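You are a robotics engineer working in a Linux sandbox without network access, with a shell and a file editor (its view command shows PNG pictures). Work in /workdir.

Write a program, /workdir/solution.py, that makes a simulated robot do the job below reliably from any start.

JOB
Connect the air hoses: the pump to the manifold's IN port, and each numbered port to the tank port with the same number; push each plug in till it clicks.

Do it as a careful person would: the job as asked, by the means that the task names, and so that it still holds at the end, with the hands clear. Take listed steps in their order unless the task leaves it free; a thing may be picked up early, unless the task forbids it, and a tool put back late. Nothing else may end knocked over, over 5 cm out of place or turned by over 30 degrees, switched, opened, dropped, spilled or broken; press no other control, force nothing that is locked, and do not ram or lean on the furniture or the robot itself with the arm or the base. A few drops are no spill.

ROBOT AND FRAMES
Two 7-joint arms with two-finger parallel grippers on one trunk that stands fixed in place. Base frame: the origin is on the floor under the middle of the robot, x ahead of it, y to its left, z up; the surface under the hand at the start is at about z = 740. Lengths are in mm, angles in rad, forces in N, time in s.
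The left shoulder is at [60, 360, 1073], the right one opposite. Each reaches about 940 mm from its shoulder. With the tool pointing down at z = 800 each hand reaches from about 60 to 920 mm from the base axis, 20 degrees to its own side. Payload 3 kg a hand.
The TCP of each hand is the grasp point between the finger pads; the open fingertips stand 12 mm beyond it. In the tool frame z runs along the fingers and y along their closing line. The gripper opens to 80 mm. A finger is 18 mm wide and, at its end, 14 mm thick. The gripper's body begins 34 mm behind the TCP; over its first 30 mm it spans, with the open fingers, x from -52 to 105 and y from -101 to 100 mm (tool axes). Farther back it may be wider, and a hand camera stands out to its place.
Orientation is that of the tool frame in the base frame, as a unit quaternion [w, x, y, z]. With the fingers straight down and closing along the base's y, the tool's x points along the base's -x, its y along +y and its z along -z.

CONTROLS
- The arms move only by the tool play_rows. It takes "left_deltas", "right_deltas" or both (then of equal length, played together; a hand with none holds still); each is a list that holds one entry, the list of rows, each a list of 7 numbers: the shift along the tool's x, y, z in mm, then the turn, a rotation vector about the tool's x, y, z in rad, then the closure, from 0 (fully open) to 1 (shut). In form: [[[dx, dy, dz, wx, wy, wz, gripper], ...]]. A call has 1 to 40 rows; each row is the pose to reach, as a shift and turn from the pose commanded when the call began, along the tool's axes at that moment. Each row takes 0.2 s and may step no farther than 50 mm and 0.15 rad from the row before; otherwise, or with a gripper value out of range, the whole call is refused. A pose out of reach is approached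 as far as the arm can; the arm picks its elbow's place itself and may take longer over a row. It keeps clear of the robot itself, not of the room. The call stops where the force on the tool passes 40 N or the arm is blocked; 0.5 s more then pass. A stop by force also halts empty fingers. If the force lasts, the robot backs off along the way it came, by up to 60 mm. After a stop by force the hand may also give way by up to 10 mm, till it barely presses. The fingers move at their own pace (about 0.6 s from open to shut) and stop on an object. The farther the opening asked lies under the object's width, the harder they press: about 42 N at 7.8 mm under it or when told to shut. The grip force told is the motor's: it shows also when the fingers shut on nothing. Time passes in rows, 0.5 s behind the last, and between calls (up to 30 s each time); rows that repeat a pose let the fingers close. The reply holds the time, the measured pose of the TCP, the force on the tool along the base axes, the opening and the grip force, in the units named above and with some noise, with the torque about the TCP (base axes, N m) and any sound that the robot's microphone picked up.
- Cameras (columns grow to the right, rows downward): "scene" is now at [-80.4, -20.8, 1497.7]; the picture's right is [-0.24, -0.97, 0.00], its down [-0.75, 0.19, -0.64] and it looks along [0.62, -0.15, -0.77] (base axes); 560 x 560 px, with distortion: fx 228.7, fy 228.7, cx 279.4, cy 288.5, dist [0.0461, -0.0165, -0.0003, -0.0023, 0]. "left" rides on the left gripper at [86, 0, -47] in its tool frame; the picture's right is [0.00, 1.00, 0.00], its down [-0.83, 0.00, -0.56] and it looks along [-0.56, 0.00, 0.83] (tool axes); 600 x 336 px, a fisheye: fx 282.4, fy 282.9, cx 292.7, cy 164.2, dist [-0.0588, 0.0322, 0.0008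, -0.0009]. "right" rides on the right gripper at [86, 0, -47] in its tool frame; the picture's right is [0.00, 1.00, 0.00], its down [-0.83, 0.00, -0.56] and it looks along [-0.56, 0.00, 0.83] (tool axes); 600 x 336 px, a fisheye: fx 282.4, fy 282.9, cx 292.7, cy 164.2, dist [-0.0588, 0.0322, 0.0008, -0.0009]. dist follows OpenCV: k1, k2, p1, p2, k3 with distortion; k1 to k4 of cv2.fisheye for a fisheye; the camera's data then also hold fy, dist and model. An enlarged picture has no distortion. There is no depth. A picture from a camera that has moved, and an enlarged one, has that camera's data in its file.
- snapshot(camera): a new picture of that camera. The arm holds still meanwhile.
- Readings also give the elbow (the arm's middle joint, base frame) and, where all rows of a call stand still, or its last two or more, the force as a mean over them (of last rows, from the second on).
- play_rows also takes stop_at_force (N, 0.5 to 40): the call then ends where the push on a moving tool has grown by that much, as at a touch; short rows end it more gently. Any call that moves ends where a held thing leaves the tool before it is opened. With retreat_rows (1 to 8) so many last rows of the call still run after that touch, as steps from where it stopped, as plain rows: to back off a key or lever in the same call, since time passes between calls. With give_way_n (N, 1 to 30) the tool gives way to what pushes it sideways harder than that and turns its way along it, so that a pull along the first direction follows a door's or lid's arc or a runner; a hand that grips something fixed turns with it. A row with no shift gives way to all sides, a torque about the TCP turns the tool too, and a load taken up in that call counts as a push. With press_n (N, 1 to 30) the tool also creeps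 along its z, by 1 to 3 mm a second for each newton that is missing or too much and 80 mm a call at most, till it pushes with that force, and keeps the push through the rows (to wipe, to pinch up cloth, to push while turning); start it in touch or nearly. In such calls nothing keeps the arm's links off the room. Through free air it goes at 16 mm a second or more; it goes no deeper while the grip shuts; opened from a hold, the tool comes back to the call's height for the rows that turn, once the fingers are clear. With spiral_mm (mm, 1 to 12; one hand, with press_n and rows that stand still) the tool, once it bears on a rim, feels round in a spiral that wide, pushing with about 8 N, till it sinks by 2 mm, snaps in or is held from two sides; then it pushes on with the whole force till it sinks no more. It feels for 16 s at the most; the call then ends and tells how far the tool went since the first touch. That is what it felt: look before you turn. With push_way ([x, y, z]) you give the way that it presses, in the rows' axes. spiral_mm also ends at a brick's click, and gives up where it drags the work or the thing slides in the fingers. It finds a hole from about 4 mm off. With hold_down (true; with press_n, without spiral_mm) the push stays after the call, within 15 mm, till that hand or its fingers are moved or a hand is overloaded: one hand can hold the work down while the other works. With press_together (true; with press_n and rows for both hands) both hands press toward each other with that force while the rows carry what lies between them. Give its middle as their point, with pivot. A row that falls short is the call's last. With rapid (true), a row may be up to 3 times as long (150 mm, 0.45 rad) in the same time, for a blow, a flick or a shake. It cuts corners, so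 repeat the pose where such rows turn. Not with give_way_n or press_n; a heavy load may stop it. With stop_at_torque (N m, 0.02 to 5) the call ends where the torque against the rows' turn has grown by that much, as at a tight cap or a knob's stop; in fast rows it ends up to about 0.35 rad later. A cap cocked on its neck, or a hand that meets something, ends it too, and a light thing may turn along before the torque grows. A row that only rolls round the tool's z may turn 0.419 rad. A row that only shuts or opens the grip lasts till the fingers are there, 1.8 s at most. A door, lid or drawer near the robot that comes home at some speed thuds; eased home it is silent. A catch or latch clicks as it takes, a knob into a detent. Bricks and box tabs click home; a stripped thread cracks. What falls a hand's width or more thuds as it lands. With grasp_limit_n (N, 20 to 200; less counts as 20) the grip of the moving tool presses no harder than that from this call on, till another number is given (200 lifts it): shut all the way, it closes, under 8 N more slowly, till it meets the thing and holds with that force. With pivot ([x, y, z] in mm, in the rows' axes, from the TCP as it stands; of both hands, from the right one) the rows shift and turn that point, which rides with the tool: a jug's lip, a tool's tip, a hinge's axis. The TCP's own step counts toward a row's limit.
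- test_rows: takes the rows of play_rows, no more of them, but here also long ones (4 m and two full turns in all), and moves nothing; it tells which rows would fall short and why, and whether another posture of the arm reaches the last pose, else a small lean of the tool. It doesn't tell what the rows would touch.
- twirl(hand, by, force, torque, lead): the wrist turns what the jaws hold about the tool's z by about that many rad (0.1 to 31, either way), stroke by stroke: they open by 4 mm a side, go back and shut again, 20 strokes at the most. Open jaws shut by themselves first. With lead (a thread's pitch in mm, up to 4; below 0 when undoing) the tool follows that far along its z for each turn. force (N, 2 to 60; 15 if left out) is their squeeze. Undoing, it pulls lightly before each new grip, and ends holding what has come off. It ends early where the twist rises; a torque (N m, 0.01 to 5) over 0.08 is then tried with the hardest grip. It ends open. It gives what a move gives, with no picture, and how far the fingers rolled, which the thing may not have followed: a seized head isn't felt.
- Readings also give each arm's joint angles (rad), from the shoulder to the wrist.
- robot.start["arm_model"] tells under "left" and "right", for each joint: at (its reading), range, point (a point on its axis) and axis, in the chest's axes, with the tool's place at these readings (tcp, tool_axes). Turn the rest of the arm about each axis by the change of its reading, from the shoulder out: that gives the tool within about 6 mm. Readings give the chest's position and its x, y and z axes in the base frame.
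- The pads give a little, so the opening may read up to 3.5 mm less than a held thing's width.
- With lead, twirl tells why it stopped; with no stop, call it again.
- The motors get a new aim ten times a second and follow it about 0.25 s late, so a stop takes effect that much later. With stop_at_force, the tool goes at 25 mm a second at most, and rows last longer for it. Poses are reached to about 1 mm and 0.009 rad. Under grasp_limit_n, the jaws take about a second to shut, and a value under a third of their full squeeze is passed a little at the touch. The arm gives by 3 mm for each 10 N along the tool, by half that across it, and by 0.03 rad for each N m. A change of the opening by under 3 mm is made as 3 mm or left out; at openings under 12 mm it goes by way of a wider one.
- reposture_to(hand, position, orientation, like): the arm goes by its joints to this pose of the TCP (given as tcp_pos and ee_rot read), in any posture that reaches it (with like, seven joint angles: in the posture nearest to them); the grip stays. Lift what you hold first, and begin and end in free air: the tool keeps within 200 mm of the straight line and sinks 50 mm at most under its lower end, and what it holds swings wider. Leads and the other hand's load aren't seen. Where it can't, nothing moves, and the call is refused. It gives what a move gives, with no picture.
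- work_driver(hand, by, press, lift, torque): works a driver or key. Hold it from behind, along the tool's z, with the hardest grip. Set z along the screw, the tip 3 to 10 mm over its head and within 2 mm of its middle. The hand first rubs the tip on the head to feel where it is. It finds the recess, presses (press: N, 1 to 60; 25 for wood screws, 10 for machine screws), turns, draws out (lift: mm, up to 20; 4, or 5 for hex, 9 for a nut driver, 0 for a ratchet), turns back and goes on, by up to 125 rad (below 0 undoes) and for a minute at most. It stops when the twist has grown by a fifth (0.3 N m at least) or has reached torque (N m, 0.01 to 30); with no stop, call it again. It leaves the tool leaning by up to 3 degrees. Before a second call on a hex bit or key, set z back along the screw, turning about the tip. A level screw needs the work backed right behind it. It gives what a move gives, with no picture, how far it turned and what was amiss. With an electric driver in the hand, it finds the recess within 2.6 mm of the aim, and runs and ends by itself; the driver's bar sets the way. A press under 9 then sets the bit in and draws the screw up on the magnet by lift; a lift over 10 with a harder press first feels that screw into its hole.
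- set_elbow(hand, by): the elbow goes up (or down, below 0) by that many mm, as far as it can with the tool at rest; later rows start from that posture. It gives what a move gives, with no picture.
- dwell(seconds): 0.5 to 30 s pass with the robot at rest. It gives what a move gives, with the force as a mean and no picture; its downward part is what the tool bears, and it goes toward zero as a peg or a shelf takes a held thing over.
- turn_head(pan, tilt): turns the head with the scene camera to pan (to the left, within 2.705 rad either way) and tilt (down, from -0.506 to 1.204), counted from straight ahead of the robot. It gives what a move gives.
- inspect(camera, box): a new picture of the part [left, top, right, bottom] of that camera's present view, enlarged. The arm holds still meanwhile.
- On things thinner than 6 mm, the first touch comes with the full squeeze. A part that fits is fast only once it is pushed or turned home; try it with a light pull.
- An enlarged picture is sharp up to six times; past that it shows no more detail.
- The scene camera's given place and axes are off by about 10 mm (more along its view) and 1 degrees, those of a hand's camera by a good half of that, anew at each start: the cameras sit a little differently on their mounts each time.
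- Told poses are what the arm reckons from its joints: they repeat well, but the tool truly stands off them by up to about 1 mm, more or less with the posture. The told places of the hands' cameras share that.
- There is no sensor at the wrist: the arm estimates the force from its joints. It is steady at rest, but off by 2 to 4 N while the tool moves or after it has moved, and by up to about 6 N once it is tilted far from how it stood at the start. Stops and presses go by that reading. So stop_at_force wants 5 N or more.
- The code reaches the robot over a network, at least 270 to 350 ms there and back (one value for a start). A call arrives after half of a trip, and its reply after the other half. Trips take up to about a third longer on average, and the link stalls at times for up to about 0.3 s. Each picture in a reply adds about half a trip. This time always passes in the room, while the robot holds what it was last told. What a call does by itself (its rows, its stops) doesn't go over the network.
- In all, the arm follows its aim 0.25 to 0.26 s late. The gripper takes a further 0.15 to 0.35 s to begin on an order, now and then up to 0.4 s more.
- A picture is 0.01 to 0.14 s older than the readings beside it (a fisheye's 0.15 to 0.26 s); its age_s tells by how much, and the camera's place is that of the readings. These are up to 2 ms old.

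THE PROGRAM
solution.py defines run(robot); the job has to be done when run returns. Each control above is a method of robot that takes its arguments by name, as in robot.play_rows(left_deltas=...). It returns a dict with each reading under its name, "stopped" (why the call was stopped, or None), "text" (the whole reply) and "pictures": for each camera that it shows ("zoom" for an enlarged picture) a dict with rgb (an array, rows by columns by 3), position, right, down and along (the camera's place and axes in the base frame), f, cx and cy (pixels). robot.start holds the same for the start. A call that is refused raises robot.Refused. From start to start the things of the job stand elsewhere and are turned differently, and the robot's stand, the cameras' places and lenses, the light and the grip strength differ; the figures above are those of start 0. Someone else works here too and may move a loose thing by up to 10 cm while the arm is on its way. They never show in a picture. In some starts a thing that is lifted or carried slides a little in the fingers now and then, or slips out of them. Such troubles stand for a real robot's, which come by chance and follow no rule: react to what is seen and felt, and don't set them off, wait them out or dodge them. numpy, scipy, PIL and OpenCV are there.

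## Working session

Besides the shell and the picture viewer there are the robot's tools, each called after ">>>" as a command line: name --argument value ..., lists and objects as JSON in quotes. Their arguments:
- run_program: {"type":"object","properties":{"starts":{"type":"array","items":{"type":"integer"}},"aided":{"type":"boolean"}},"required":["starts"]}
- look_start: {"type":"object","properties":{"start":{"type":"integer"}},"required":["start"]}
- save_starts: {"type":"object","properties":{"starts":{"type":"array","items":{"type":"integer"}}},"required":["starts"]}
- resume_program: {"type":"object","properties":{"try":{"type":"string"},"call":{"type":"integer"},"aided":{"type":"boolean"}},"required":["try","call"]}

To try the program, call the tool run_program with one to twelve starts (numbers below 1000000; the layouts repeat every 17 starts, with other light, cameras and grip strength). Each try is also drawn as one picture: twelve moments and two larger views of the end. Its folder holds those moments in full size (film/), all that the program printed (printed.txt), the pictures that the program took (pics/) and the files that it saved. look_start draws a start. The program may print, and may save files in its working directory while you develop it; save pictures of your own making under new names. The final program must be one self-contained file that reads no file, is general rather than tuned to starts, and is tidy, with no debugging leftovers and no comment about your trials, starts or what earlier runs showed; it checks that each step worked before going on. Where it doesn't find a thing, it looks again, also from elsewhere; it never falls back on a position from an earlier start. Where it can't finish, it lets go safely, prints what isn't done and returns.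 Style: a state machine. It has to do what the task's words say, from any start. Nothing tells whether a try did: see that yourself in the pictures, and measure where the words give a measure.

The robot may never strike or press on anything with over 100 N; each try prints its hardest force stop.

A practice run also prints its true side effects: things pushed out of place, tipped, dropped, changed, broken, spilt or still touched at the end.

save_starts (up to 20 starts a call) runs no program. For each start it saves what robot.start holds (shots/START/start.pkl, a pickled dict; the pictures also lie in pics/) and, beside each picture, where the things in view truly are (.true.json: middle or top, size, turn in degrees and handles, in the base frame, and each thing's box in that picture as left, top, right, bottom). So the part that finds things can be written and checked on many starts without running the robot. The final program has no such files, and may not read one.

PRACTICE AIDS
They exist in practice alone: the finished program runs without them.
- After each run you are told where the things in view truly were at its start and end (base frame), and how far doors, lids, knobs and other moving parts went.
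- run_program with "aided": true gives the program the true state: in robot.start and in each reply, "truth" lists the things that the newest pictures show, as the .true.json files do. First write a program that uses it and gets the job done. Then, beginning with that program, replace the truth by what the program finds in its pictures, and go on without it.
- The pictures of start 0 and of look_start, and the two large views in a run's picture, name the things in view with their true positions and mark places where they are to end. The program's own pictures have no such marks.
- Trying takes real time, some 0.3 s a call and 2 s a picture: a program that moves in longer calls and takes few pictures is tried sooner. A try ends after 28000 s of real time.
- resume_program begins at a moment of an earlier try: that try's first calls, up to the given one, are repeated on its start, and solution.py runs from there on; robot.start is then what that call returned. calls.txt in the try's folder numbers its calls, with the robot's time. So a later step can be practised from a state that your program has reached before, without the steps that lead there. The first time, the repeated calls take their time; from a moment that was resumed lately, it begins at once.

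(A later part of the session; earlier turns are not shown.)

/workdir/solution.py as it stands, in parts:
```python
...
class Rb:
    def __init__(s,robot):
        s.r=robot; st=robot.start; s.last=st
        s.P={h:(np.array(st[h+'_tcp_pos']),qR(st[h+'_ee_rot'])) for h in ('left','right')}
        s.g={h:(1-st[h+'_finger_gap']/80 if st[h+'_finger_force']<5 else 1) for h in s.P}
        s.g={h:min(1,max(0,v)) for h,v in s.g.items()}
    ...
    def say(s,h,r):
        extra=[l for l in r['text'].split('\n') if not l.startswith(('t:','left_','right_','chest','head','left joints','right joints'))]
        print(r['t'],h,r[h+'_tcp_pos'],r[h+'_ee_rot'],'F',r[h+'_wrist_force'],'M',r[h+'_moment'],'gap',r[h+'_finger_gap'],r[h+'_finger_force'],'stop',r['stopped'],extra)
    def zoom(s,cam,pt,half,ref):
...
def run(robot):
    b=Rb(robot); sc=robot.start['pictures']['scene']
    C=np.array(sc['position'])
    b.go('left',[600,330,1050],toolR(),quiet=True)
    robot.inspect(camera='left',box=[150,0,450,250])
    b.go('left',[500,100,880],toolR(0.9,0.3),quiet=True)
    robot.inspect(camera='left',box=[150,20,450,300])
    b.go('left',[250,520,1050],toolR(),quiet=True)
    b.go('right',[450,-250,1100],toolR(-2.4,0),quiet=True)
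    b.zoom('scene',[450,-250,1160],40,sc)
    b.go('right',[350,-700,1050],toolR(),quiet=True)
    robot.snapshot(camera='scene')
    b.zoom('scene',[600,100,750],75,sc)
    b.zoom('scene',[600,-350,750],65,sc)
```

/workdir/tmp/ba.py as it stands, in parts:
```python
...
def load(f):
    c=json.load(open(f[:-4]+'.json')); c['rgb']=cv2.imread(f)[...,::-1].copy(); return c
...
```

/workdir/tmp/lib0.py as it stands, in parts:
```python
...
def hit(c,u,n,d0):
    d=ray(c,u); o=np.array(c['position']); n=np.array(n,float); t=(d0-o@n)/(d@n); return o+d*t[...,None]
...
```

View /workdir/tmp/a.png

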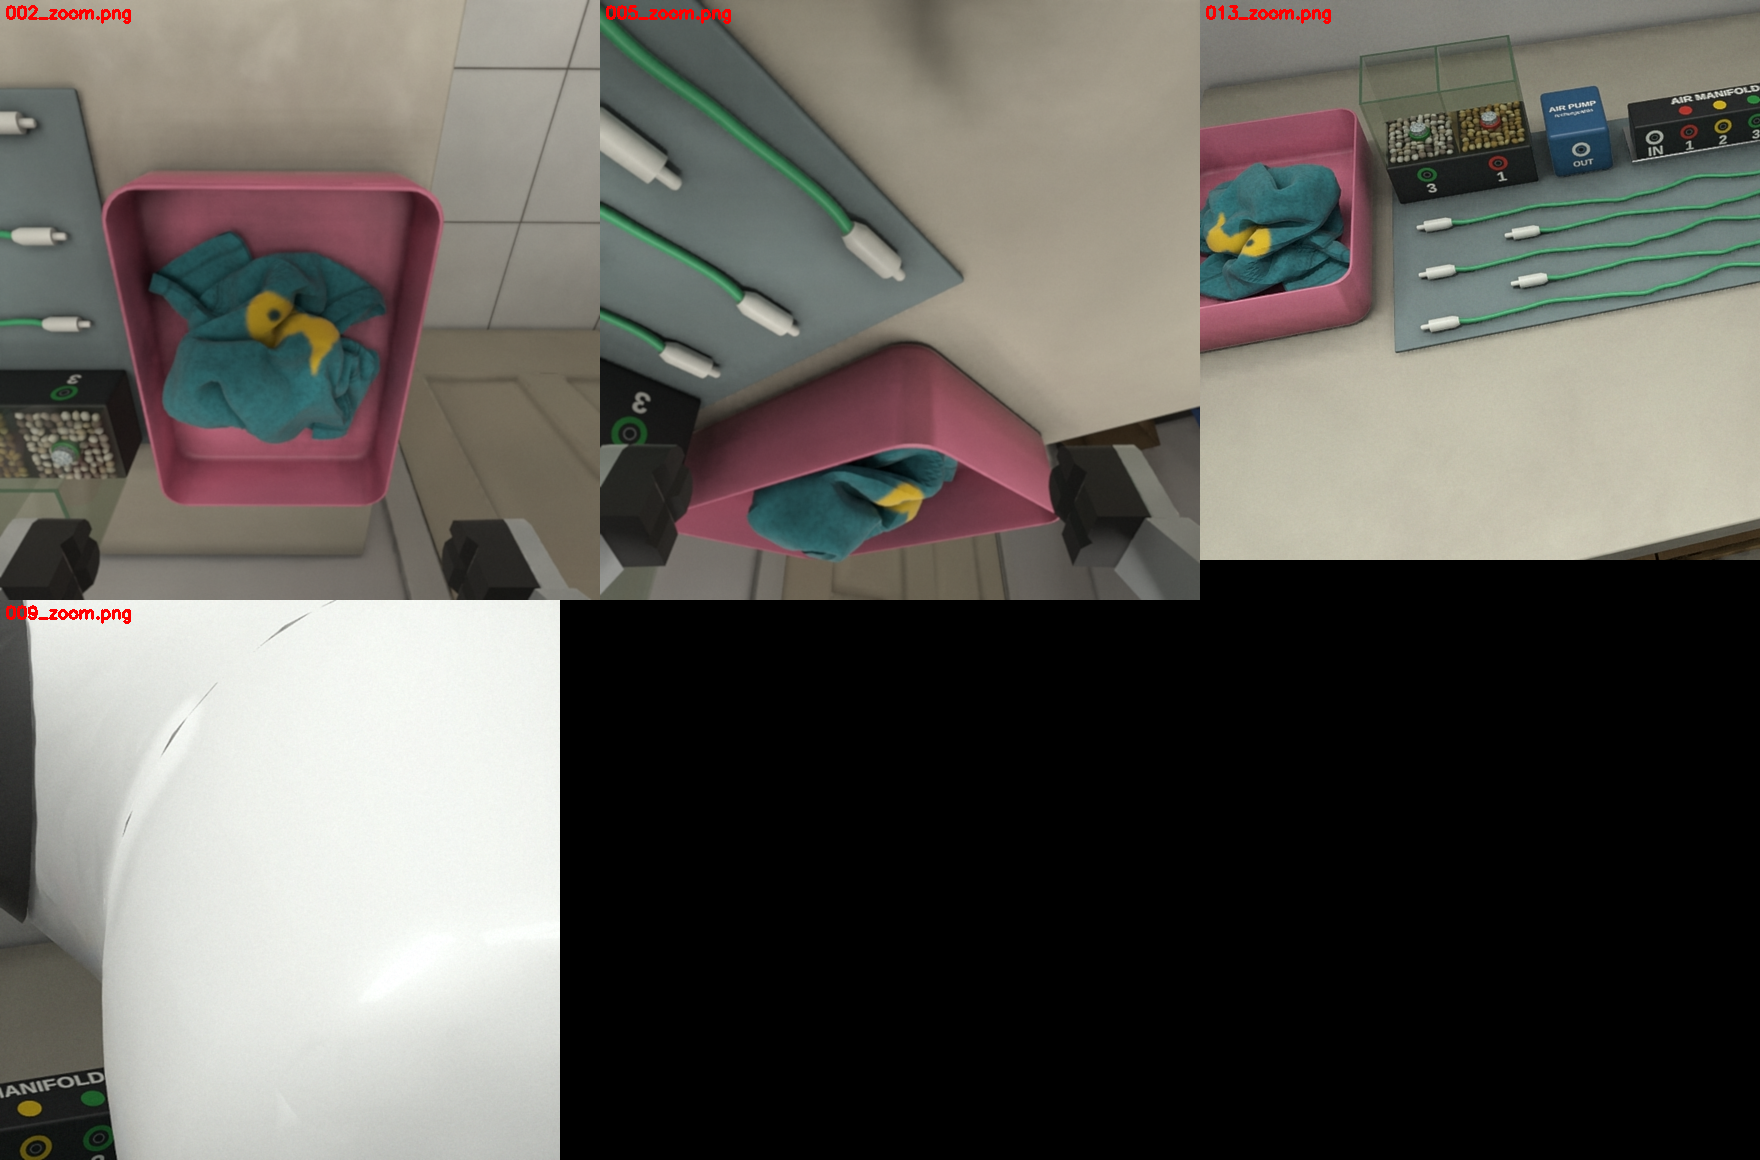

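```bash
cd /workdir; cat > tmp/bin.py <<'E'
exec(open('tmp/lib0.py').read())
L=lambda n:json.load(open('runs/015_start0/pics/'+n+'.json'))
a,b,s,sc=L('002_zoom'),L('005_zoom'),L('013_zoom'),L('012_scene')
for z in (800,820,830,840,850,860):
    print(z,hit(a,[[104,220],[160,485],[250,187]],[0,0,1],z).tolist().__repr__()[:0],np.round(hit(a,[[104,220],[160,485],[250,187]],[0,0,1],z)).tolist(),np.round(hit(b,[[100,502],[280,449],[400,480]],[0,0,1],z)).tolist(),np.round(hit(s,[[157,130],[152,260],[50,297]],[0,0,1],z)).tolist())
print(hit(s,[[385,559],[559,520],[196,351]],[0,0,1],740))
print(hit(L('014_zoom'),[[483,298],[485,5],[559,135]],[0,0,1],740))
import glob
for i in range(17):
    t=json.load(open(f'shots/{i}/pics/000_scene.true.json'))['things']
    print(i,[ (x['centre']) for x in t if x['name']=='hose plug'][:2],[(x['name'],x['centre'],x.get('yaw')) for x in t if 'hose' not in x['name']])
E
python3 tmp/bin.py; cat runs/014_start0/printed.txt | cut -c1-220 | tail -20; tail -25 runs/014_start0/solution.py
```

```text
800  [[580.0, 213.0, 800.0], [830.0, 210.0, 800.0], [560.0, 310.0, 800.0]] [[775.0, 220.0, 800.0], [599.0, 223.0, 800.0], [570.0, 320.0, 800.0]] [[843.0, 221.0, 800.0], [620.0, 222.0, 800.0], [592.0, 324.0, 800.0]]
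820  [[576.0, 221.0, 820.0], [809.0, 218.0, 820.0], [557.0, 312.0, 820.0]] [[707.0, 180.0, 820.0], [567.0, 183.0, 820.0], [544.0, 260.0, 820.0]] [[817.0, 214.0, 820.0], [600.0, 215.0, 820.0], [573.0, 314.0, 820.0]]
830  [[573.0, 225.0, 830.0], [798.0, 222.0, 830.0], [556.0, 312.0, 830.0]] [[673.0, 161.0, 830.0], [551.0, 163.0, 830.0], [530.0, 230.0, 830.0]] [[804.0, 211.0, 830.0], [590.0, 211.0, 830.0], [563.0, 309.0, 830.0]]
840  [[571.0, 229.0, 840.0], [788.0, 226.0, 840.0], [554.0, 313.0, 840.0]] [[640.0, 141.0, 840.0], [534.0, 143.0, 840.0], [517.0, 200.0, 840.0]] [[790.0, 207.0, 840.0], [580.0, 208.0, 840.0], [553.0, 304.0, 840.0]]
850  [[569.0, 233.0, 850.0], [777.0, 230.0, 850.0], [552.0, 314.0, 850.0]] [[606.0, 121.0, 850.0], [518.0, 123.0, 850.0], [504.0, 171.0, 850.0]] [[777.0, 204.0, 850.0], [570.0, 204.0, 850.0], [544.0, 300.0, 850.0]]
860  [[567.0, 237.0, 860.0], [766.0, 235.0, 860.0], [551.0, 314.0, 860.0]] [[572.0, 101.0, 860.0], [502.0, 103.0, 860.0], [491.0, 141.0, 860.0]] [[764.0, 200.0, 860.0], [560.0, 201.0, 860.0], [534.0, 295.0, 860.0]]
[[ 250.7   27.2  740. ]
 [ 248.8 -136.8  740. ]
 [ 531.7  192.9  740. ]]
[[ 534.4 -552.5  740. ]
 [1062.7 -820.   740. ]
 [ 766.3 -771.   740. ]]
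0 [[685.0, 144.0, 751.0], [688.0, -395.0, 752.0]] [('blue and yellow twin tank', [784.0, -450.0, 822.0], -90.0)]
1 [[697.0, 131.0, 751.0], [687.0, -408.0, 752.0]] [('green and red twin tank', [791.0, 85.0, 822.0], -91.0)]
2 [[727.0, 140.0, 751.0], [727.0, -399.0, 751.0]] [('green and red twin tank', [822.0, 95.0, 822.0], -90.0)]
3 [[688.0, 138.0, 751.0], [672.0, -400.0, 752.0]] [('green and red twin tank', [781.0, 91.0, 822.0], -92.0)]
4 [[684.0, 127.0, 751.0], [691.0, -411.0, 752.0]] [('blue and yellow twin tank', [787.0, -466.0, 822.0], -89.0)]
5 [[682.0, 142.0, 751.0], [674.0, -396.0, 752.0]] [('green and red twin tank', [776.0, 96.0, 822.0], -91.0)]
6 [[737.0, 133.0, 751.0], [736.0, -406.0, 752.0]] [('grey rubber mat', [724.0, -186.0, 742.0], -90.0)]
7 [[695.0, 142.0, 751.0], [684.0, -396.0, 752.0]] [('green and red twin tank', [789.0, 96.0, 822.0], -91.0)]
8 [[672.0, 122.0, 751.0], [689.0, -416.0, 752.0]] [('green and red twin tank', [768.0, 81.0, 822.0], -88.0)]
9 [[730.0, 131.0, 751.0], [736.0, -407.0, 752.0]] [('green and red twin tank', [826.0, 88.0, 822.0], -89.0)]
10 [[736.0, 28.0, 751.0], [734.0, -511.0, 752.0]] [('teal t-shirt', [761.0, 229.0, 774.0], None)]
11 [[674.0, 129.0, 751.0], [677.0, -409.0, 752.0]] [('grey rubber mat', [664.0, -190.0, 742.0], -90.0)]
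12 [[677.0, 140.0, 751.0], [677.0, -399.0, 751.0]] [('grey rubber mat', [665.0, -180.0, 742.0], -90.0)]
13 [[677.0, 139.0, 751.0], [677.0, -399.0, 751.0]] [('blue and yellow twin tank', [772.0, -455.0, 822.0], -90.0)]
14 [[677.0, 140.0, 751.0], [677.0, -399.0, 751.0]] [('blue and yellow twin tank', [772.0, -455.0, 822.0], -90.0)]
15 [[677.0, 139.0, 751.0], [677.0, -399.0, 751.0]] [('blue and yellow twin tank', [772.0, -455.0, 822.0], -90.0)]
16 [[677.0, 140.0, 751.0], [677.0, -399.0, 751.0]] [('grey rubber mat', [665.0, -180.0, 742.0], -90.0)]
46.2 715.0 [711.7, -222.7, 797.0] F [-6.6, 0.4, -2.6] M [-0.24, -0.02, 0.06] [[722.0, -223.0, 787.0]] [([773.0, -223.0, 776.0], -90.0)] []
48.6 716.0 [712.8, -223.1, 797.3] F [-4.6, 1.4, -1.8] M [-0.17, 0.07, -0.03] [[723.0, -223.0, 787.0]] [([773.0, -223.0, 776.0], -90.0)] []
51.0 717.0 [713.4, -223.0, 796.8] F [-5.6, -0.8, -2.2] M [-0.09, 0.27, 0.06] [[723.0, -223.0, 786.0]] [([773.0, -223.0, 776.0], -90.0)] []
53.5 718.0 [714.1, -223.4, 796.6] F [-6.1, -0.6, -3.1] M [-0.28, 0.12, -0.02] [[724.0, -224.0, 786.0]] [([773.0, -223.0, 776.0], -90.0)] []
55.9 719.0 [715.4, -223.5, 796.6] F [-7.0, -0.1, -1.4] M [-0.18, 0.08, 0.08] [[725.0, -224.0, 786.0]] [([774.0, -223.0, 776.0], -90.0)] []
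58.3 720.0 [716.3, -223.5, 796.4] F [-6.6, 0.4, -2.0] M [-0.24, 0.1, 0.14] [[726.0, -224.0, 786.0]] [([774.0, -223.0, 776.0], -89.0)] []
60.7 721.0 [717.4, -223.5, 796.6] F [-6.0, -0.7, -2.1] M [-0.23, 0.22, 0.03] [[726.0, -224.0, 786.0]] [([774.0, -223.0, 776.0], -89.0)] []
63.1 722.0 [718.7, -223.9, 796.9] F [-6.8, -0.2, -3.6] M [-0.22, -0.15, -0.04] [[727.0, -224.0, 786.0]] [([774.0, -224.0, 776.0], -89.0)] ['heard: snap']
65.5 723.0 [719.5, -223.8, 796.8] F [-7.0, 1.5, -2.2] M [-0.27, 0.03, 0.04] [[728.0, -224.0, 786.0]] [([775.0, -224.0, 776.0], -89.0)] []
        g=np.clip(-np.gradient(s,axis=1),0,None)**2
        r=(g*rr).sum(1)/(g.sum(1)+1e-12)
        f=lambda x:np.hypot(r*np.cos(ang)-x[0],r*np.sin(ang)-x[1])-x[2]
        x=least_squares(f,[0,0,R0],loss='cauchy',f_scale=0.1).x
        C=C+x[0]*a+x[1]*b; C=o+(C-o)*R0/x[2]
    return C,np.median(abs(f(x)))
def run(robot):
    b=Rb(robot); th=np.radians(33); b.g['right']=1
    Ri=toolR(0,th)
    y=-222.6; z=797.5
    b.P['right']=(np.array([714,y,z]),Ri)
    def wig(axis,amp,piv,cycles,adv):
        p0,R0=b.P['right']; rows=[]
        A=[0.5,1,0.5,0,-0.5,-1,-0.5,0]*cycles
        for i,a in enumerate(A):
            rows.append([*map(float,R0.T@np.array(axis)*adv*(i+1)/len(A)),*map(float,R0.T@np.array(axis)*amp*a),1])
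        r=robot.play_rows(right_deltas=[rows],pivot=list(map(float,R0.T@np.array(piv))))
        b.P['right']=(p0+np.array(axis)*adv,R0)
        print(r['t'],b.P['right'][0][0],end=' '); brief(r)
    for k in range(9):
        wig([1,0,0],0.28,[20,0,-10.5],1,1.0)
    b.go('right',g=0.65,hold=1,quiet=True)
    b.go('right',b.P['right'][0]+[-20,0,60],quiet=True)
    b.go('right',[725,y,850],toolR(0,-0.3),quiet=True)
    robot.inspect(camera='right',box=[230,150,360,280])
```

```bash
cd /workdir; grep -h -i "stop [^N]" runs/*/printed.txt | cut -c1-700 | head -20; grep -l test_rows runs/*/solution.py; cat runs/008_start0/pics/013_zoom.json; cat runs/008_start0/pics/012_right.json; cat runs/015_start0/pics/012_scene.json
```

```text
6.2 right [678.4, -385.3, 871.0] [0.192, 0.656, 0.705, -0.191] F [-1.8, 2.6, 2.9] M [-0.16, -0.03, 0.1] gap 31.7 0.0 stop stopped in row 14 (right hand): the force on the tool passed its limit at 97 N (the readings are from after the stop); the commanded pose is now the measured one ['stops so far: 1, the hardest at 97 N', 'stopped in row 14 (right hand): the force on the tool passed its limit at 97 N (the readings are from after the stop); the commanded pose is now the measured one']
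7.9 right [681.8, -382.7, 867.6] [0.2, 0.655, 0.706, -0.18] F [-2.0, 3.5, 3.1] M [-0.29, -0.06, 0.17] gap 31.7 0.0 stop stopped in row 2 (right hand): the force on the tool passed its limit at 40 N (the readings are from after the stop); the commanded pose is now the measured one ['stops so far: 2, the hardest at 97 N', 'stopped in row 2 (right hand): the force on the tool passed its limit at 40 N (the readings are from after the stop); the commanded pose is now the measured one']
11.9 right [611.5, -385.7, 760.3] [0.199, 0.678, 0.679, -0.198] F [0.3, -0.1, 2.5] M [0.06, 0.14, 0.1] gap 31.7 0.0 stop stopped in row 12 (right hand): the force on the tool changed by as much as was asked; the commanded pose now lies on the row's line, as far along as the tool got ["stopped in row 12 (right hand): the force on the tool changed by as much as was asked; the commanded pose now lies on the row's line, as far along as the tool got"]
{"position": [611.8, -287.2, 755.7], "right": [1.0, 0.001, -0.0042], "down": [0.0043, -0.3809, 0.9246], "along": [-0.0007, -0.9246, -0.3809], "f": 995.2, "cx": 289.5, "cy": -127.0, "age_s": 0.195}{"position": [611.8, -287.2, 755.7], "right": [1.0, 0.001, -0.0042], "down": [0.0043, -0.3809, 0.9246], "along": [-0.0006, -0.9246, -0.3809], "f": 282.4, "cx": 292.7, "cy": 164.2, "fy": 282.9, "dist": [-0.0588, 0.0322, 0.0008, -0.0009], "model": "fisheye", "age_s": 0.194}{"position": [-80.4, -20.7, 1497.7], "right": [-0.2419, -0.9703, 0.0001], "down": [-0.749, 0.1867, -0.6357], "along": [0.6169, -0.1538, -0.7719], "f": 228.7, "cx": 279.4, "cy": 288.5, "fy": 228.7, "dist": [0.0461, -0.0165, -0.0003, -0.0023, 0], "model": "radial", "age_s": 0.04}
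```

```bash
mkdir -p /workdir/src; cd /workdir; cat > src/a_base.py <<'E'
"""Connects an air pump, a manifold and two twin tanks with push-fit hoses."""
import cv2
import numpy as np
from scipy.optimize import least_squares, linear_sum_assignment
from scipy.spatial.transform import Rotation

HANDS = ('left', 'right')
UP = np.array([0., 0., 1.])
TABLE = 740.
FINGERS_DOWN = np.diag([-1., 1., -1.])


class Trouble(Exception):
    """A step did not work; the state machine looks again and tries anew."""


# ---------------------------------------------------------------- geometry

def heading(yaw):
    return np.array([np.cos(yaw), np.sin(yaw), 0.])


def across(yaw):
    return np.array([-np.sin(yaw), np.cos(yaw), 0.])


def wrap(angle):
    return (angle + np.pi) % (2 * np.pi) - np.pi


def norm(v):
    return np.linalg.norm(v, axis=-1)


def pose(point, yaw=0., tilt=0., roll=0., gap=80.):
    """A hand's state: x, y, z, yaw, tilt (fingers forward), roll (left side up), gap."""
    return np.array([*point, yaw, tilt, roll, gap], float)


def changed(state, by=(0, 0, 0), **values):
    state = state.copy()
    state[:3] += by
    for name, value in values.items():
        state[('x', 'y', 'z', 'yaw', 'tilt', 'roll', 'gap').index(name)] = value
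    return state


def axes(state):
    return Rotation.from_euler('ZXY', [state[3], state[5], -state[4]]).as_matrix() @ FINGERS_DOWN


# ---------------------------------------------------------------- pictures

class View:
    """A picture and its camera; `mend` (shift, turn) corrects the camera's mounting."""

    def __init__(self, data, mend=np.zeros(6)):
        self.data = data
        self.told_axes = np.array([data['right'], data['down'], data['along']], float).T
        self.told_place = np.array(data['position'], float)
        self.place = self.told_place + self.told_axes @ mend[:3]
        self.axes = self.told_axes @ Rotation.from_rotvec(mend[3:]).as_matrix()
        self.focal = np.array([data['f'], data.get('fy', data['f'])])
        self.middle = np.array([data['cx'], data['cy']])
        self.rgb = data['rgb']

    def project(self, points):
        local = (np.asarray(points, float) - self.place) @ self.axes
        flat = local[..., :2] / np.maximum(local[..., 2:], 1e-3)
        r = norm(flat)[..., None] + 1e-9
        k = self.data.get('dist')
        if self.data.get('model') == 'fisheye':
            t = np.arctan(r)
            flat = flat * t * (1 + k[0] * t**2 + k[1] * t**4 + k[2] * t**6 + k[3] * t**8) / r
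        elif k is not None:
            flat = flat * (1 + k[0] * r**2 + k[1] * r**4)
        return flat * self.focal + self.middle

    def ray(self, pixels):
        """Lines of sight of an enlarged (undistorted) picture."""
        flat = (np.asarray(pixels, float) - self.middle) / self.focal
        rays = np.concatenate([flat, np.ones_like(flat[..., :1])], -1) @ self.axes.T
        return rays / norm(rays)[..., None]

    def hit(self, pixels, point, normal=UP):
        rays = self.ray(pixels)
        return self.place + rays * ((point - self.place) @ normal / (rays @ normal))[..., None]

    def shows(self, points, margin=0):
        pixels = self.project(points)
        return np.all((pixels >= margin) & (pixels <= np.array(self.rgb.shape[1::-1]) - 1 - margin), -1)

    def sample(self, points, image=None):
        """Colours at a two-dimensional array of points."""
        pixels = self.project(points).astype(np.float32)
        image = self.rgb.astype(np.float32) if image is None else image
        return cv2.remap(image, pixels[..., 0], pixels[..., 1], cv2.INTER_LINEAR, borderMode=cv2.BORDER_REPLICATE)


# ---------------------------------------------------------------- the robot

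class Body:
    """Moves the hands through lists of states and takes enlarged pictures."""

    def __init__(self, robot):
        self.robot = robot
        self.aim = {hand: pose((0, 0, 0)) for hand in HANDS}
        self.read(robot.start)
        self.aim = {hand: self.now[hand].copy() for hand in HANDS}
        self.lens = dict(robot.start['pictures'])
        self.mend = {camera: np.zeros(6) for camera in self.lens}
        self.mount = {}
        for hand in HANDS:
            view, tool = View(self.lens[hand]), axes(self.now[hand])
            self.mount[hand] = tool.T @ (view.place - self.now[hand][:3]), tool.T @ view.axes

    def read(self, reply):
        self.now, self.force = {}, {}
        for hand in HANDS:
            turn = Rotation.from_quat(np.roll(reply[hand + '_ee_rot'], -1)).as_matrix() @ FINGERS_DOWN
            yaw, roll, back = Rotation.from_matrix(turn).as_euler('ZXY')
            yaw = self.aim[hand][3] + wrap(yaw - self.aim[hand][3])
            self.now[hand] = pose(reply[hand + '_tcp_pos'], yaw, -back, roll, reply[hand + '_finger_gap'])
            self.force[hand] = np.array(reply[hand + '_wrist_force'])
        self.reply = reply

    def steps(self, paths, step, turn=0.13):
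        """Fills in states so that no row is longer than `step` or turns more than `turn`."""
        last = np.array([self.aim[hand] for hand in paths])
        states = []
        for goal in np.stack(list(paths.values()), 1):
            move = goal - last
            count = int(max(norm(move[:, :3]).max() / step, norm(move[:, 3:6]).max() / turn)) + 1
            for i in range(1, count + 1):
                states.append(last + move * i / count)
                states[-1][:, 6] = goal[:, 6]
            last = goal
        return np.array(states)

    def rows(self, hand, states):
        tool = axes(self.aim[hand])
        return [[*(tool.T @ (s[:3] - self.aim[hand][:3])).tolist(),
                 *Rotation.from_matrix(tool.T @ axes(s)).as_rotvec().tolist(),
                 float(np.clip(1 - s[6] / 80, 0, 1))] for s in states]

    def play(self, paths, step=48., turn=0.13, **options):
        """Runs {hand: [state, ...]}; returns why it stopped, or None."""
        states = self.steps(paths, step, turn)
        self.heard = ''
        while len(states):
            start = np.array([self.aim[hand] for hand in paths])
            within = norm(states[:40, :, 3:6] - start[:, 3:6]).max(1) < 2.4
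            count = len(within) if within.all() else int(np.argmin(within))
            part, states = states[:count], states[count:]
            rows = {hand + '_deltas': [self.rows(hand, part[:, i])] for i, hand in enumerate(paths)}
            reply = self.robot.play_rows(**rows, **options)
            self.aim.update(zip(paths, part[-1].copy()))
            self.read(reply)
            self.heard += ' '.join(line for line in reply['text'].splitlines() if line.startswith('heard'))
            if reply['stopped']:
                for i, hand in enumerate(paths):
                    self.aim[hand] = self.aim_after_stop(hand, start[i], part[-1, i], reply['stopped'])
                return reply['stopped']
        return None

    def aim_after_stop(self, hand, start, goal, why):
        now = self.now[hand]
        way = goal[:3] - start[:3]
        if "row's line" in why and norm(way) > 0 and np.allclose(start[3:6], goal[3:6]):
            return changed(start, way * ((now[:3] - start[:3]) @ way) / (way @ way), gap=goal[6])
        return changed(now, gap=goal[6])

    def camera(self, name):
        """The camera as it stands now, with its whole field of view."""
        data = self.lens[name]
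        if name in HANDS:
            tool, (place, turn) = axes(self.now[name]), self.mount[name]
            right, down, along = (tool @ turn).T
            data = dict(data, position=self.now[name][:3] + tool @ place, right=right, down=down, along=along)
        return View(data, self.mend[name])

    def look(self, name, points):
        """An enlarged picture that takes in the given points."""
        whole = self.camera(name)
        pixels = whole.project(np.reshape(points, (-1, 3)))
        size = np.array(whole.rgb.shape[1::-1])
        half = np.clip(np.ptp(pixels, axis=0).max() / 2, size.max() / 12, size.min() / 2)
        middle = np.clip((pixels.min(0) + pixels.max(0)) / 2, half, size - half)
        box = [int(round(v)) for v in (*(middle - half), *(middle + half))]
        return View(self.robot.inspect(camera=name, box=box)['pictures']['zoom'], self.mend[name])
E
cat > tmp/e16.py <<'E'

np.set_printoptions(precision=2,suppress=True,linewidth=200)
import pickle
def cube(c,r): return np.array(c)+r*np.array([[1,0,0],[-1,0,0],[0,1,0],[0,-1,0],[0,0,1],[0,0,-1]])
def run(robot):
    b=Body(robot); log={}
    def tiles(tag):
        out=[]
        for y in (60,-420):
            out.append(b.look('scene',[[x,y+d,750] for x in (330,850) for d in (-270,270)]).data)
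        log[tag]=out
        t=robot.snapshot(camera='scene')['truth']; log[tag+'_truth']=t
        return t
    def P(*a,**k):
        s=b.play(*a,**k); print(b.reply['t'],s,b.now['left'][:3],b.now['right'][:3],b.force['left'],b.force['right'],b.now['left'][6],b.now['right'][6],b.heard); return s
    P({'left':[pose((450,400,1050))],'right':[pose((600,-400,1050))]})
    r=robot.turn_head(pan=0.,tilt=0.85); print(r.keys(),r['text'])
    b.lens['scene']=(r.get('pictures') or robot.snapshot(camera='scene')['pictures'])['scene']
    t=tiles('first')
    pl=np.array([x['centre'] for x in t if x['name']=='hose plug']).reshape(5,2,3); print(pl.tolist())
    a,c=pl[0]; yaw=np.arctan2(*(a-c)[1::-1])-np.pi/2; U,V=heading(yaw),across(yaw)
    M=(a+c)/2+U*50-V*97; M[2]=787
    log['cal']=[]
    for dyaw,tilt,roll,dist,off in [(0.8,0.3,0,240,0),(0.5,0.58,0.5,200,0),(0,0.58,0,170,0),(-0.5,0.58,-0.5,200,0),(-0.8,0.3,0,240,0),(0,0.0,0,230,0),(0,0.45,0.6,220,0),(0,0.45,-0.6,220,0)]:
        s=pose((0,0,0),yaw+dyaw,tilt,roll); T=axes(s); pc,Rc=b.mount['right']
        s[:3]=M-T@Rc[:,2]*dist-T@pc
        print(s)
        P({'right':[s]})
        log['cal'].append(b.look('right',[M+V*d for d in(-105,105)]+list(cube(M,40))).data)
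    for path in ([pose((470,-250,900),-1.57,0.58),pose((470,-250,765),-1.57,0.58)],[pose((400,-100,900),-1.7,0.58),pose((400,-100,765),-1.7,0.58)],[pose((764,147,900),0,0.58),pose((764,147,797),0,0.58),pose((764,147,797),0,0.58,0.5)]):
        st=b.steps({'right':path},200,0.6)[:,0]
        r=robot.test_rows(right_deltas=[b.rows('right',st)]); print({k:v for k,v in r.items() if k not in('truth',)})
    face=M@U
    lanes=[115,175,270,325,380]
    hi=lambda s:changed(s,z=850)
    for k in (4,3,2):
        paths={}
        for h,p in zip(HANDS,pl[k]):
            out=1 if h=='left' else -1
            y=yaw+(np.pi/2 if (h=='right' or k!=3) else -np.pi/2)
            s=pose(p+V*(-1.5*out),y,gap=26); s[2]=760
            paths[h]=s
        P({h:[hi(s),changed(s,z=785)] for h,s in paths.items()})
        P({h:[s,changed(s,gap=0)] for h,s in paths.items()},step=12)
        goal={h:changed(s,U*(face-lanes[k]-s[:3]@U),z=756.5,gap=0) for h,s in paths.items()}
        P({h:[changed(s,z=790,gap=0),changed(goal[h],z=790),changed(goal[h],z=765),goal[h],changed(goal[h],gap=26),changed(goal[h],z=800,gap=26)] for h,s in paths.items()},step=30)
    P({h:[changed(b.aim[h],z=900,yaw=yaw,tilt=0.48)] for h in HANDS})
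    for k in (1,0):
        paths={}
        for h,p in zip(HANDS,pl[k]):
            out=1 if h=='left' else -1
            s=pose(p-V*out*45+U*15,yaw,0.48,gap=20); s[2]=761.5
            paths[h]=s
        P({h:[changed(s,z=800),changed(s,z=775)] for h,s in paths.items()})
        P({h:[s] for h,s in paths.items()},step=5)
        goal={h:changed(s,U*(face-lanes[k]+9-s[:3]@U)) for h,s in paths.items()}
        P({h:[goal[h],changed(goal[h],U*4),changed(goal[h],U*4,z=800)] for h in HANDS},step=12)
    P({'left':[changed(b.aim['left'],(-60,0,100)),pose((450,400,1050))],'right':[changed(b.aim['right'],(-60,0,100)),pose((600,-400,1050))]})
    t=tiles('staged')
    pl=np.array([x['centre'] for x in t if x['name']=='hose plug']).reshape(5,2,3); print(pl.tolist())
    log['close']=[]
    for k,e in((0,1),(1,1),(2,1),(3,1),(4,1)):
        s=pose((0,0,0),yaw-np.pi/2,-0.1,gap=30); T=axes(s); pc,Rc=b.mount['right']
        s[:3]=pl[k,e]+UP*150+V*35-T@pc
        P({'right':[s]})
        log['close'].append(b.look('right',cube(pl[k,e],55)).data)
    pickle.dump(log,open('log.pkl','wb'))
E
cat src/a_base.py tmp/e16.py > solution.py
```

```text
(no output)
```

>>> run_program --starts '[0]' --aided true

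```text
start 0: the program ran to its end; ended at 103 s after 57 calls; force stops 0; side effects: none; picture: runs/016_start0/film.png
truly, at the start (base frame, mm): green air hose middle [687.0, -126.0, 748.0]; hose plug middle [685.0, 144.0, 751.0], turned -164.0 degrees; hose plug middle [688.0, -395.0, 752.0], turned -32.0 degrees; green air hose middle [649.0, -226.0, 748.0]; hose plug middle [648.0, 44.0, 751.0], turned -164.0 degrees; hose plug middle [651.0, -495.0, 752.0], turned -32.0 degrees; green air hose middle [611.0, -126.0, 748.0]; hose plug middle [609.0, 143.0, 751.0], turned -164.0 degrees; hose plug middle [612.0, -395.0, 751.0], turned -9.0 degrees; green air hose middle [573.0, -226.0, 748.0]; hose plug middle [572.0, 43.0, 751.0], turned -156.0 degrees; hose plug middle [575.0, -496.0, 751.0], turned -9.0 degrees; green air hose middle [535.0, -126.0, 748.0]; hose plug middle [533.0, 143.0, 751.0], turned -155.0 degrees; hose plug middle [536.0, -396.0, 751.0], turned -9.0 degrees; blue and yellow twin tank middle [784.0, -450.0, 822.0], turned -90.0 degrees
truly, at the end (base frame, mm): green air hose middle [637.0, -124.0, 748.0]; hose plug middle [623.0, 145.0, 752.0], turned 6.0 degrees; hose plug middle [621.0, -392.0, 752.0], turned -13.0 degrees; green air hose middle [591.0, -219.0, 748.0]; hose plug middle [544.0, 39.0, 752.0], turned 15.0 degrees; hose plug middle [554.0, -480.0, 752.0], turned 164.0 degrees; green air hose middle [466.0, -126.0, 743.0]; hose plug middle [465.0, 143.0, 747.0], turned -178.0 degrees; hose plug middle [468.0, -395.0, 747.0], turned -4.0 degrees; green air hose middle [413.0, -227.0, 743.0]; hose plug middle [410.0, 42.0, 747.0], turned 1.0 degrees; hose plug middle [415.0, -496.0, 747.0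], turned -9.0 degrees; green air hose middle [357.0, -127.0, 743.0]; hose plug middle [355.0, 142.0, 747.0], turned -172.0 degrees; hose plug middle [358.0, -397.0, 747.0], turned -3.0 degrees; teal t-shirt middle [711.0, 329.0, 774.0], its own corners (two of the hem, then the upper outer ends) [[723.0, 297.0, 752.0], [729.0, 323.0, 745.0], [797.0, 388.0, 745.0], [612.0, 302.0, 746.0]], the middle of its top edge [694.0, 373.0, 746.0], 21% lying open
s': {}}
{'stopped': None, 'text': 'every row is in reach', 'every row is in reach': '', 'pictures': {}}
34.9 None [533.2 141.2 784.9] [ 536. -395.  785.] [-0.2  0.6  1.9] [-0.3 -0.1  0. ] 25.7 25.5 
37.3 None [533.2 141.3 760. ] [ 535.7 -395.2  759.7] [ 0.3 -0.4 -0.4] [ 0.6 -0.9  1.1] 11.4 11.4 
41.0 None [354.7 140.4 799.8] [ 357.7 -396.   799. ] [1.7 0.6 0.6] [ 1.1 -1.  -0.4] 26.4 26.4 
48.0 None [572.4  41.5 785.8] [ 574.5 -495.9  784.6] [-0.9  1.3  0.1] [0.5 0.7 0.9] 26.4 26.4 
50.5 None [572.   41.4 760.2] [ 574.8 -495.4  759.5] [0.5 0.5 2.5] [-0.6 -0.3  0.3] 11.4 11.4 
54.7 None [410.5  40.6 800.5] [ 413.2 -496.5  800.1] [ 1.  -0.5 -1.2] [ 0.   0.2 -0.2] 26.4 26.4 
61.8 None [608.8 141.5 785.5] [ 611.8 -394.1  785.2] [-1.5 -0.3  1.4] [ 0.8 -0.2  0.8] 26.4 26.4 
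64.6 None [608.8 141.4 760. ] [ 612.  -394.8  759.6] [ 0.5 -0.2  1.6] [-0.7  0.1  1. ] 11.4 11.4 
68.2 None [464.9 140.5 799.2] [ 468.1 -395.4  799.2] [ 0.2  1.2 -0.1] [ 0.  -0.8 -1. ] 26.4 26.4 
72.0 None [465.2 140.4 900. ] [ 468.3 -394.5  900.3] [-0.8  0.7 -0.4] [ 1.1  0.6 -0.2] 26.4 26.4 
74.3 None [662.7  -1.2 775.3] [ 665.2 -450.9  774.6] [-1.9 -0.9  0. ] [-0.3  0.5 -1.4] 20.5 20.5 
75.8 None [663.5  -1.  761.1] [ 665.5 -450.9  761.4] [0.4 0.  1.2] [ 0.1  0.4 -0.4] 20.5 20.5 
79.2 None [573.6  -1.7 800.5] [ 575.9 -451.3  800.1] [-2.3  0.1 -0.9] [-0.4 -0.5 -1.3] 20.5 20.5 
81.8 None [699.7  99.  774.6] [ 702.8 -350.7  774.5] [-1.4  0.5  1.1] [ 0.4 -0.7 -1. ] 20.5 20.5 
83.9 None [700.1  98.7 761. ] [ 703.3 -350.7  761.4] [1.2 0.4 1.9] [-0.3  1.2  0.5] 20.5 20.5 
87.0 None [633.2  99.6 799.7] [ 635.6 -350.8  799.5] [-0.8  1.6 -1. ] [-0.6  0.5 -0.1] 20.5 20.5 
90.0 None [ 449.7  399.  1049.4] [ 599.7 -400.5 1050. ] [ 2.6 -2.7 -0.1] [ 0.6  0.  -0.8] 79.9 79.9 
[[[623.0, 145.0, 752.0], [621.0, -392.0, 752.0]], [[544.0, 39.0, 752.0], [554.0, -480.0, 752.0]], [[465.0, 143.0, 747.0], [468.0, -395.0, 747.0]], [[410.0, 42.0, 747.0], [415.0, -496.0, 747.0]], [[355.0, 142.0, 747.0], [358.0, -397.0, 747.0]]]
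95.0 None [ 449.4  399.9 1050. ] [ 622.1 -439.3  845. ] [2.1 0.9 0.4] [0.  0.  1.7] 79.9 30.4 
96.9 None [ 449.6  399.7 1049.9] [ 554.6 -527.1  845. ] [ 1.2  1.4 -0.3] [ 1.   1.3 -0.4] 79.9 30.4 
98.8 None [ 449.7  399.7 1049.8] [ 468.5 -441.2  839.8] [-0.3 -0.4  0.8] [ 0.6 -2.1 -0.4] 79.9 30.4 
100.7 None [ 449.7  399.8 1049.8] [ 415.9 -542.8  840. ] [-0.9 -1.8  1.3] [ 1.5  2.1 -0.4] 79.9 30.4 
102.5 None [ 450.   399.3 1049.9] [ 359.5 -444.2  840.5] [ 0.   0.6 -0.7] [ 0.7 -1.4  0. ] 79.9 30.4
```

```bash
cd /workdir; head -60 runs/016_start0/printed.txt | cut -c1-900; ls runs/016_start0 runs/016_start0/pics; cat > tmp/v.py <<'E'
import pickle,sys,cv2,numpy as np
log=pickle.load(open(sys.argv[1]+'/log.pkl','rb'))
ims=[]
for k in sys.argv[3:]:
    ims+=[cv2.resize(d['rgb'][...,::-1],(600,600)) if d['rgb'].shape[0]!=d['rgb'].shape[1] else cv2.copyMakeBorder(d['rgb'][...,::-1].copy(),0,600-d['rgb'].shape[0],0,600-d['rgb'].shape[1],0) for d in log[k]]
while len(ims)%3: ims.append(np.zeros_like(ims[0]))
cv2.imwrite(sys.argv[2],np.vstack([np.hstack(ims[i:i+3]) for i in range(0,len(ims),3)]))
E
python3 tmp/v.py runs/016_start0 tmp/a.png first staged close;  python3 tmp/v.py runs/016_start0 tmp/b.png cal
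```

```text
3.1 None [ 450.7  398.6 1049.5] [ 599.6 -400.7 1049.9] [ 0.8 -0.1  0.7] [ 0.5 -0.9  0.9] 80.1 80.1 
dict_keys(['stopped', 'text', 't', 'left_tcp_pos', 'left_ee_rot', 'left_wrist_force', 'left_moment', 'left_finger_gap', 'left_finger_force', 'left_joint angles', 'left_elbow', 'right_tcp_pos', 'right_ee_rot', 'right_wrist_force', 'right_moment', 'right_finger_gap', 'right_finger_force', 'right_joint angles', 'right_elbow', 'chest position', 'chest axes', 'head pan, tilt', 'truth', 'pictures']) t: 4.5
left_tcp_pos: [450.7, 398.6, 1049.5]
left_ee_rot: [0.0, 0.0, 1.0, 0.0]
left_wrist_force: [0.7, 0.2, 0.7]
left_moment: [0.0, 0.11, 0.06]
left_finger_gap: 80.1
left_finger_force: 0.0
left_joint angles: [0.239, -0.475, -0.323, 2.587, -0.171, 1.016, 0.042]
left_elbow: [-7.1, 402.9, 1390.2]
right_tcp_pos: [599.6, -400.8, 1050.0]
right_ee_rot: [0.0, -0.001, 1.0, 0.0]
right_wrist_force: [0.5, -0.9, 0.9]
right_moment: [0.08, 0.33, 0.03]
right_finger_gap: 80.1
right_finger_force: 0.1
right_joint angles: [-0.084, 0.002, 0.009, 2.122, 0.0, 1.018, -0.077]
right_elbow: [142.9, -366.0, 1389.0]
chest position: [-0.0, 0.1, 1072.9]
chest axes: [[1.0, 0.0, 0.0], [0.0, 1.0, 0.0], [0.0, 0.0, 1.0]]
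head pan, tilt: [0.002, 0.848]
[[[685.0, 144.0, 751.0], [688.0, -395.0, 752.0]], [[648.0, 44.0, 751.0], [651.0, -495.0, 752.0]], [[609.0, 143.0, 751.0], [612.0, -395.0, 751.0]], [[572.0, 43.0, 751.0], [575.0, -496.0, 751.0]], [[533.0, 143.0, 751.0], [536.0, -396.0, 751.0]]]
[ 673.72 -286.97  915.72    0.81    0.3     0.     80.  ]
8.8 None [ 450.5  398.8 1049.6] [ 673.3 -287.8  915.9] [-0.5  0.1  0.3] [ 0.  -1.1  0. ] 80.1 80.1 
[ 681.09 -298.03  860.54    0.51    0.58    0.5    80.  ]
11.8 None [ 450.4  398.7 1049.7] [ 680.8 -298.   860.9] [-0.1 -0.4 -1.5] [ 1.2 -1.6  1.4] 80.1 80.1 
[ 679.08 -221.7   858.84    0.01    0.58    0.     80.  ]
15.2 None [ 450.3  398.4 1049.8] [ 678.9 -223.2  858.6] [-1.2  1.4 -0.7] [ 0.2  1.5 -0.6] 80.1 80.1 
[ 680.94 -145.76  859.74   -0.49    0.58   -0.5    80.  ]
17.8 None [ 450.3  398.4 1049.6] [ 680.6 -146.7  860. ] [-1.6 -1.3  1.3] [0.3 0.7 0.3] 80.1 80.1 
[ 674.17 -157.04  915.72   -0.79    0.3     0.     80.  ]
20.1 None [ 450.3  398.4 1049.5] [ 673.7 -157.8  915.4] [-1.1  1.4  1.5] [ 0.4  0.5 -0.4] 80.1 80.1 
[ 694.18 -221.64  928.46    0.01    0.      0.     80.  ]
22.8 None [ 450.3  398.4 1049.5] [ 694.  -222.1  928.6] [ 0.1  2.5 -0.2] [0.5 0.4 0.9] 80.1 80.1 
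[ 645.91 -280.63  873.09    0.01    0.45    0.6    80.  ]
25.3 None [ 450.2  398.6 1049.4] [ 646.2 -281.2  873.4] [1.1 0.5 0.6] [ 1.7  0.2 -1.5] 80.1 80.1 
[ 645.25 -163.47  872.16    0.01    0.45   -0.6    80.  ]
28.7 None [ 449.8  399.  1049.5] [ 644.9 -164.1  872.2] [-1.2 -0.4 -0.2] [-0.3  0.7 -0.8] 80.1 80.1 
{'stopped': None, 'text': 'every row is in reach', 'every row is in reach': '', 'pictures': {}}
{'stopped': None, 'text': 'every row is in reach', 'every row is in reach': '', 'pictures': {}}
{'stopped': None, 'text': 'every row is in reach', 'every row is in reach': '', 'pictures': {}}
34.9 None [533.2 141.2 784.9] [ 536. -395.  785.] [-0.2  0.6  1.9] [-0.3 -0.1  0. ] 25.7 25.5 
37.3 None [533.2 141.3 760. ] [ 535.7 -395.2  759.7] [ 0.3 -0.4 -0.4] [ 0.6 -0.9  1.1] 11.4 11.4 
41.0 None [354.7 140.4 799.8] [ 357.7 -396.   799. ] [1.7 0.6 0.6] [ 1.1 -1.  -0.4] 26.4 26.4 
48.0 None [572.4  41.5 785.8] [ 574.5 -495.9  784.6] [-0.9  1.3  0.1] [0.5 0.7 0.9] 26.4 26.4 
50.5 None [572.   41.4 760.2] [ 574.8 -495.4  759.5] [0.5 0.5 2.5] [-0.6 -0.3  0.3] 11.4 11.4 
54.7 None [410.5  40.6 800.5] [ 413.2 -496.5  800.1] [ 1.  -0.5 -1.2] [ 0.   0.2 -0.2] 26.4 26.4 
61.8 None [608.8 141.5 785.5] [ 611.8 -394.1  785.2] [-1.5 -0.3  1.4] [ 0.8 -0.2  0.8] 26.4 26.4 
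64.6 None [608.8 141.4 760. ] [ 612.  -394.8  759.6] [ 0.5 -0.2  1.6] [-0.7  0.1  1. ] 11.4 11.4 
68.2 None [464.9 140.5 799.2] [ 468.1 -395.4  799.2] [ 0.2  1.2 -0.1] [ 0.  -0.8 -1. ] 26.4 26.4 
72.0 None [465.2 140.4 900. ] [ 468.3 -394.5  900.3] [-0.8  0.7 -0.4] [ 1.1  0.6 -0.2] 26.4 26.4 
74.3 None [662.7  -1.2 775.3] [ 665.2 -450.9  774.6] [-1.9 -0.9  0. ] [-0.3  0.5 -1.4] 20.5 20.5 
75.8 None [663.5  -1.  761.1] [ 665.5 -450.9  761.4] [0.4 0.  1.2] [ 0.1  0.4 -0.4] 20.5 20.5 
79.2 None [573.6  -1.7 800.5] [ 575.9 -451.3  800.1] [-2.3  0.1 -0.9] [-0.4 -0.5 -1.3] 20.5 20.5 
81.8 None [699.7  99.  774.6] [ 702.8 -350.7  774.5] [-1.4  0.5  1.1] [ 0.4 -0.7 -1. ] 20.5 20.5 
83.9 None [700.1  98.7 761. ] [ 703.3 -350.7  761.4] [1.2 0.4 1.9] [-0.3  1.2  0.5] 20.5 20.5 
87.0 None [633.2  99.6 799.7] [ 635.6 -350.8  799.5] [-0.8  1.6 -1. ] [-0.6  0.5 -0.1] 20.5 20.5 
90.0 None [ 449.7  399.  1049.4] [ 599.7 -400.5 1050. ] [ 2.6 -2.7 -0.1] [ 0.6  0.  -0.8] 79.9 79.9 
[[[623.0, 145.0, 752.0], [621.0, -392.0, 752.0]], [[544.0, 39.0, 752.0], [554.0, -480.0, 752.0]], [[465.0, 143.0, 747.0], [468.0, -395.0, 747.0]], [[410.0, 42.0, 747.0], [415.0, -496.0, 747.0]], [[355.0, 142.0, 747.0], [358.0, -397.0, 747.0]]]
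95.0 None [ 449.4  399.9 1050. ] [ 622.1 -439.3  845. ] [2.1 0.9 0.4] [0.  0.  1.7] 79.9 30.4 
runs/016_start0:
calls.txt
film
film.png
log.pkl
pics
printed.txt
solution.py

runs/016_start0/pics:
000_left.json
000_left.png
000_right.json
000_right.png
000_scene.json
000_scene.png
003_scene.json
003_scene.png
004_zoom.json
004_zoom.png
005_zoom.json
005_zoom.png
006_scene.json
006_scene.png
008_zoom.json
008_zoom.png
011_zoom.json
011_zoom.png
013_zoom.json
013_zoom.png
016_zoom.json
016_zoom.png
018_zoom.json
018_zoom.png
020_zoom.json
020_zoom.png
023_zoom.json
023_zoom.png
026_zoom.json
026_zoom.png
058_zoom.json
058_zoom.png
059_zoom.json
059_zoom.png
060_scene.json
060_scene.png
062_zoom.json
062_zoom.png
065_zoom.json
065_zoom.png
067_zoom.json
067_zoom.png
069_zoom.json
069_zoom.png
072_zoom.json
072_zoom.png
```

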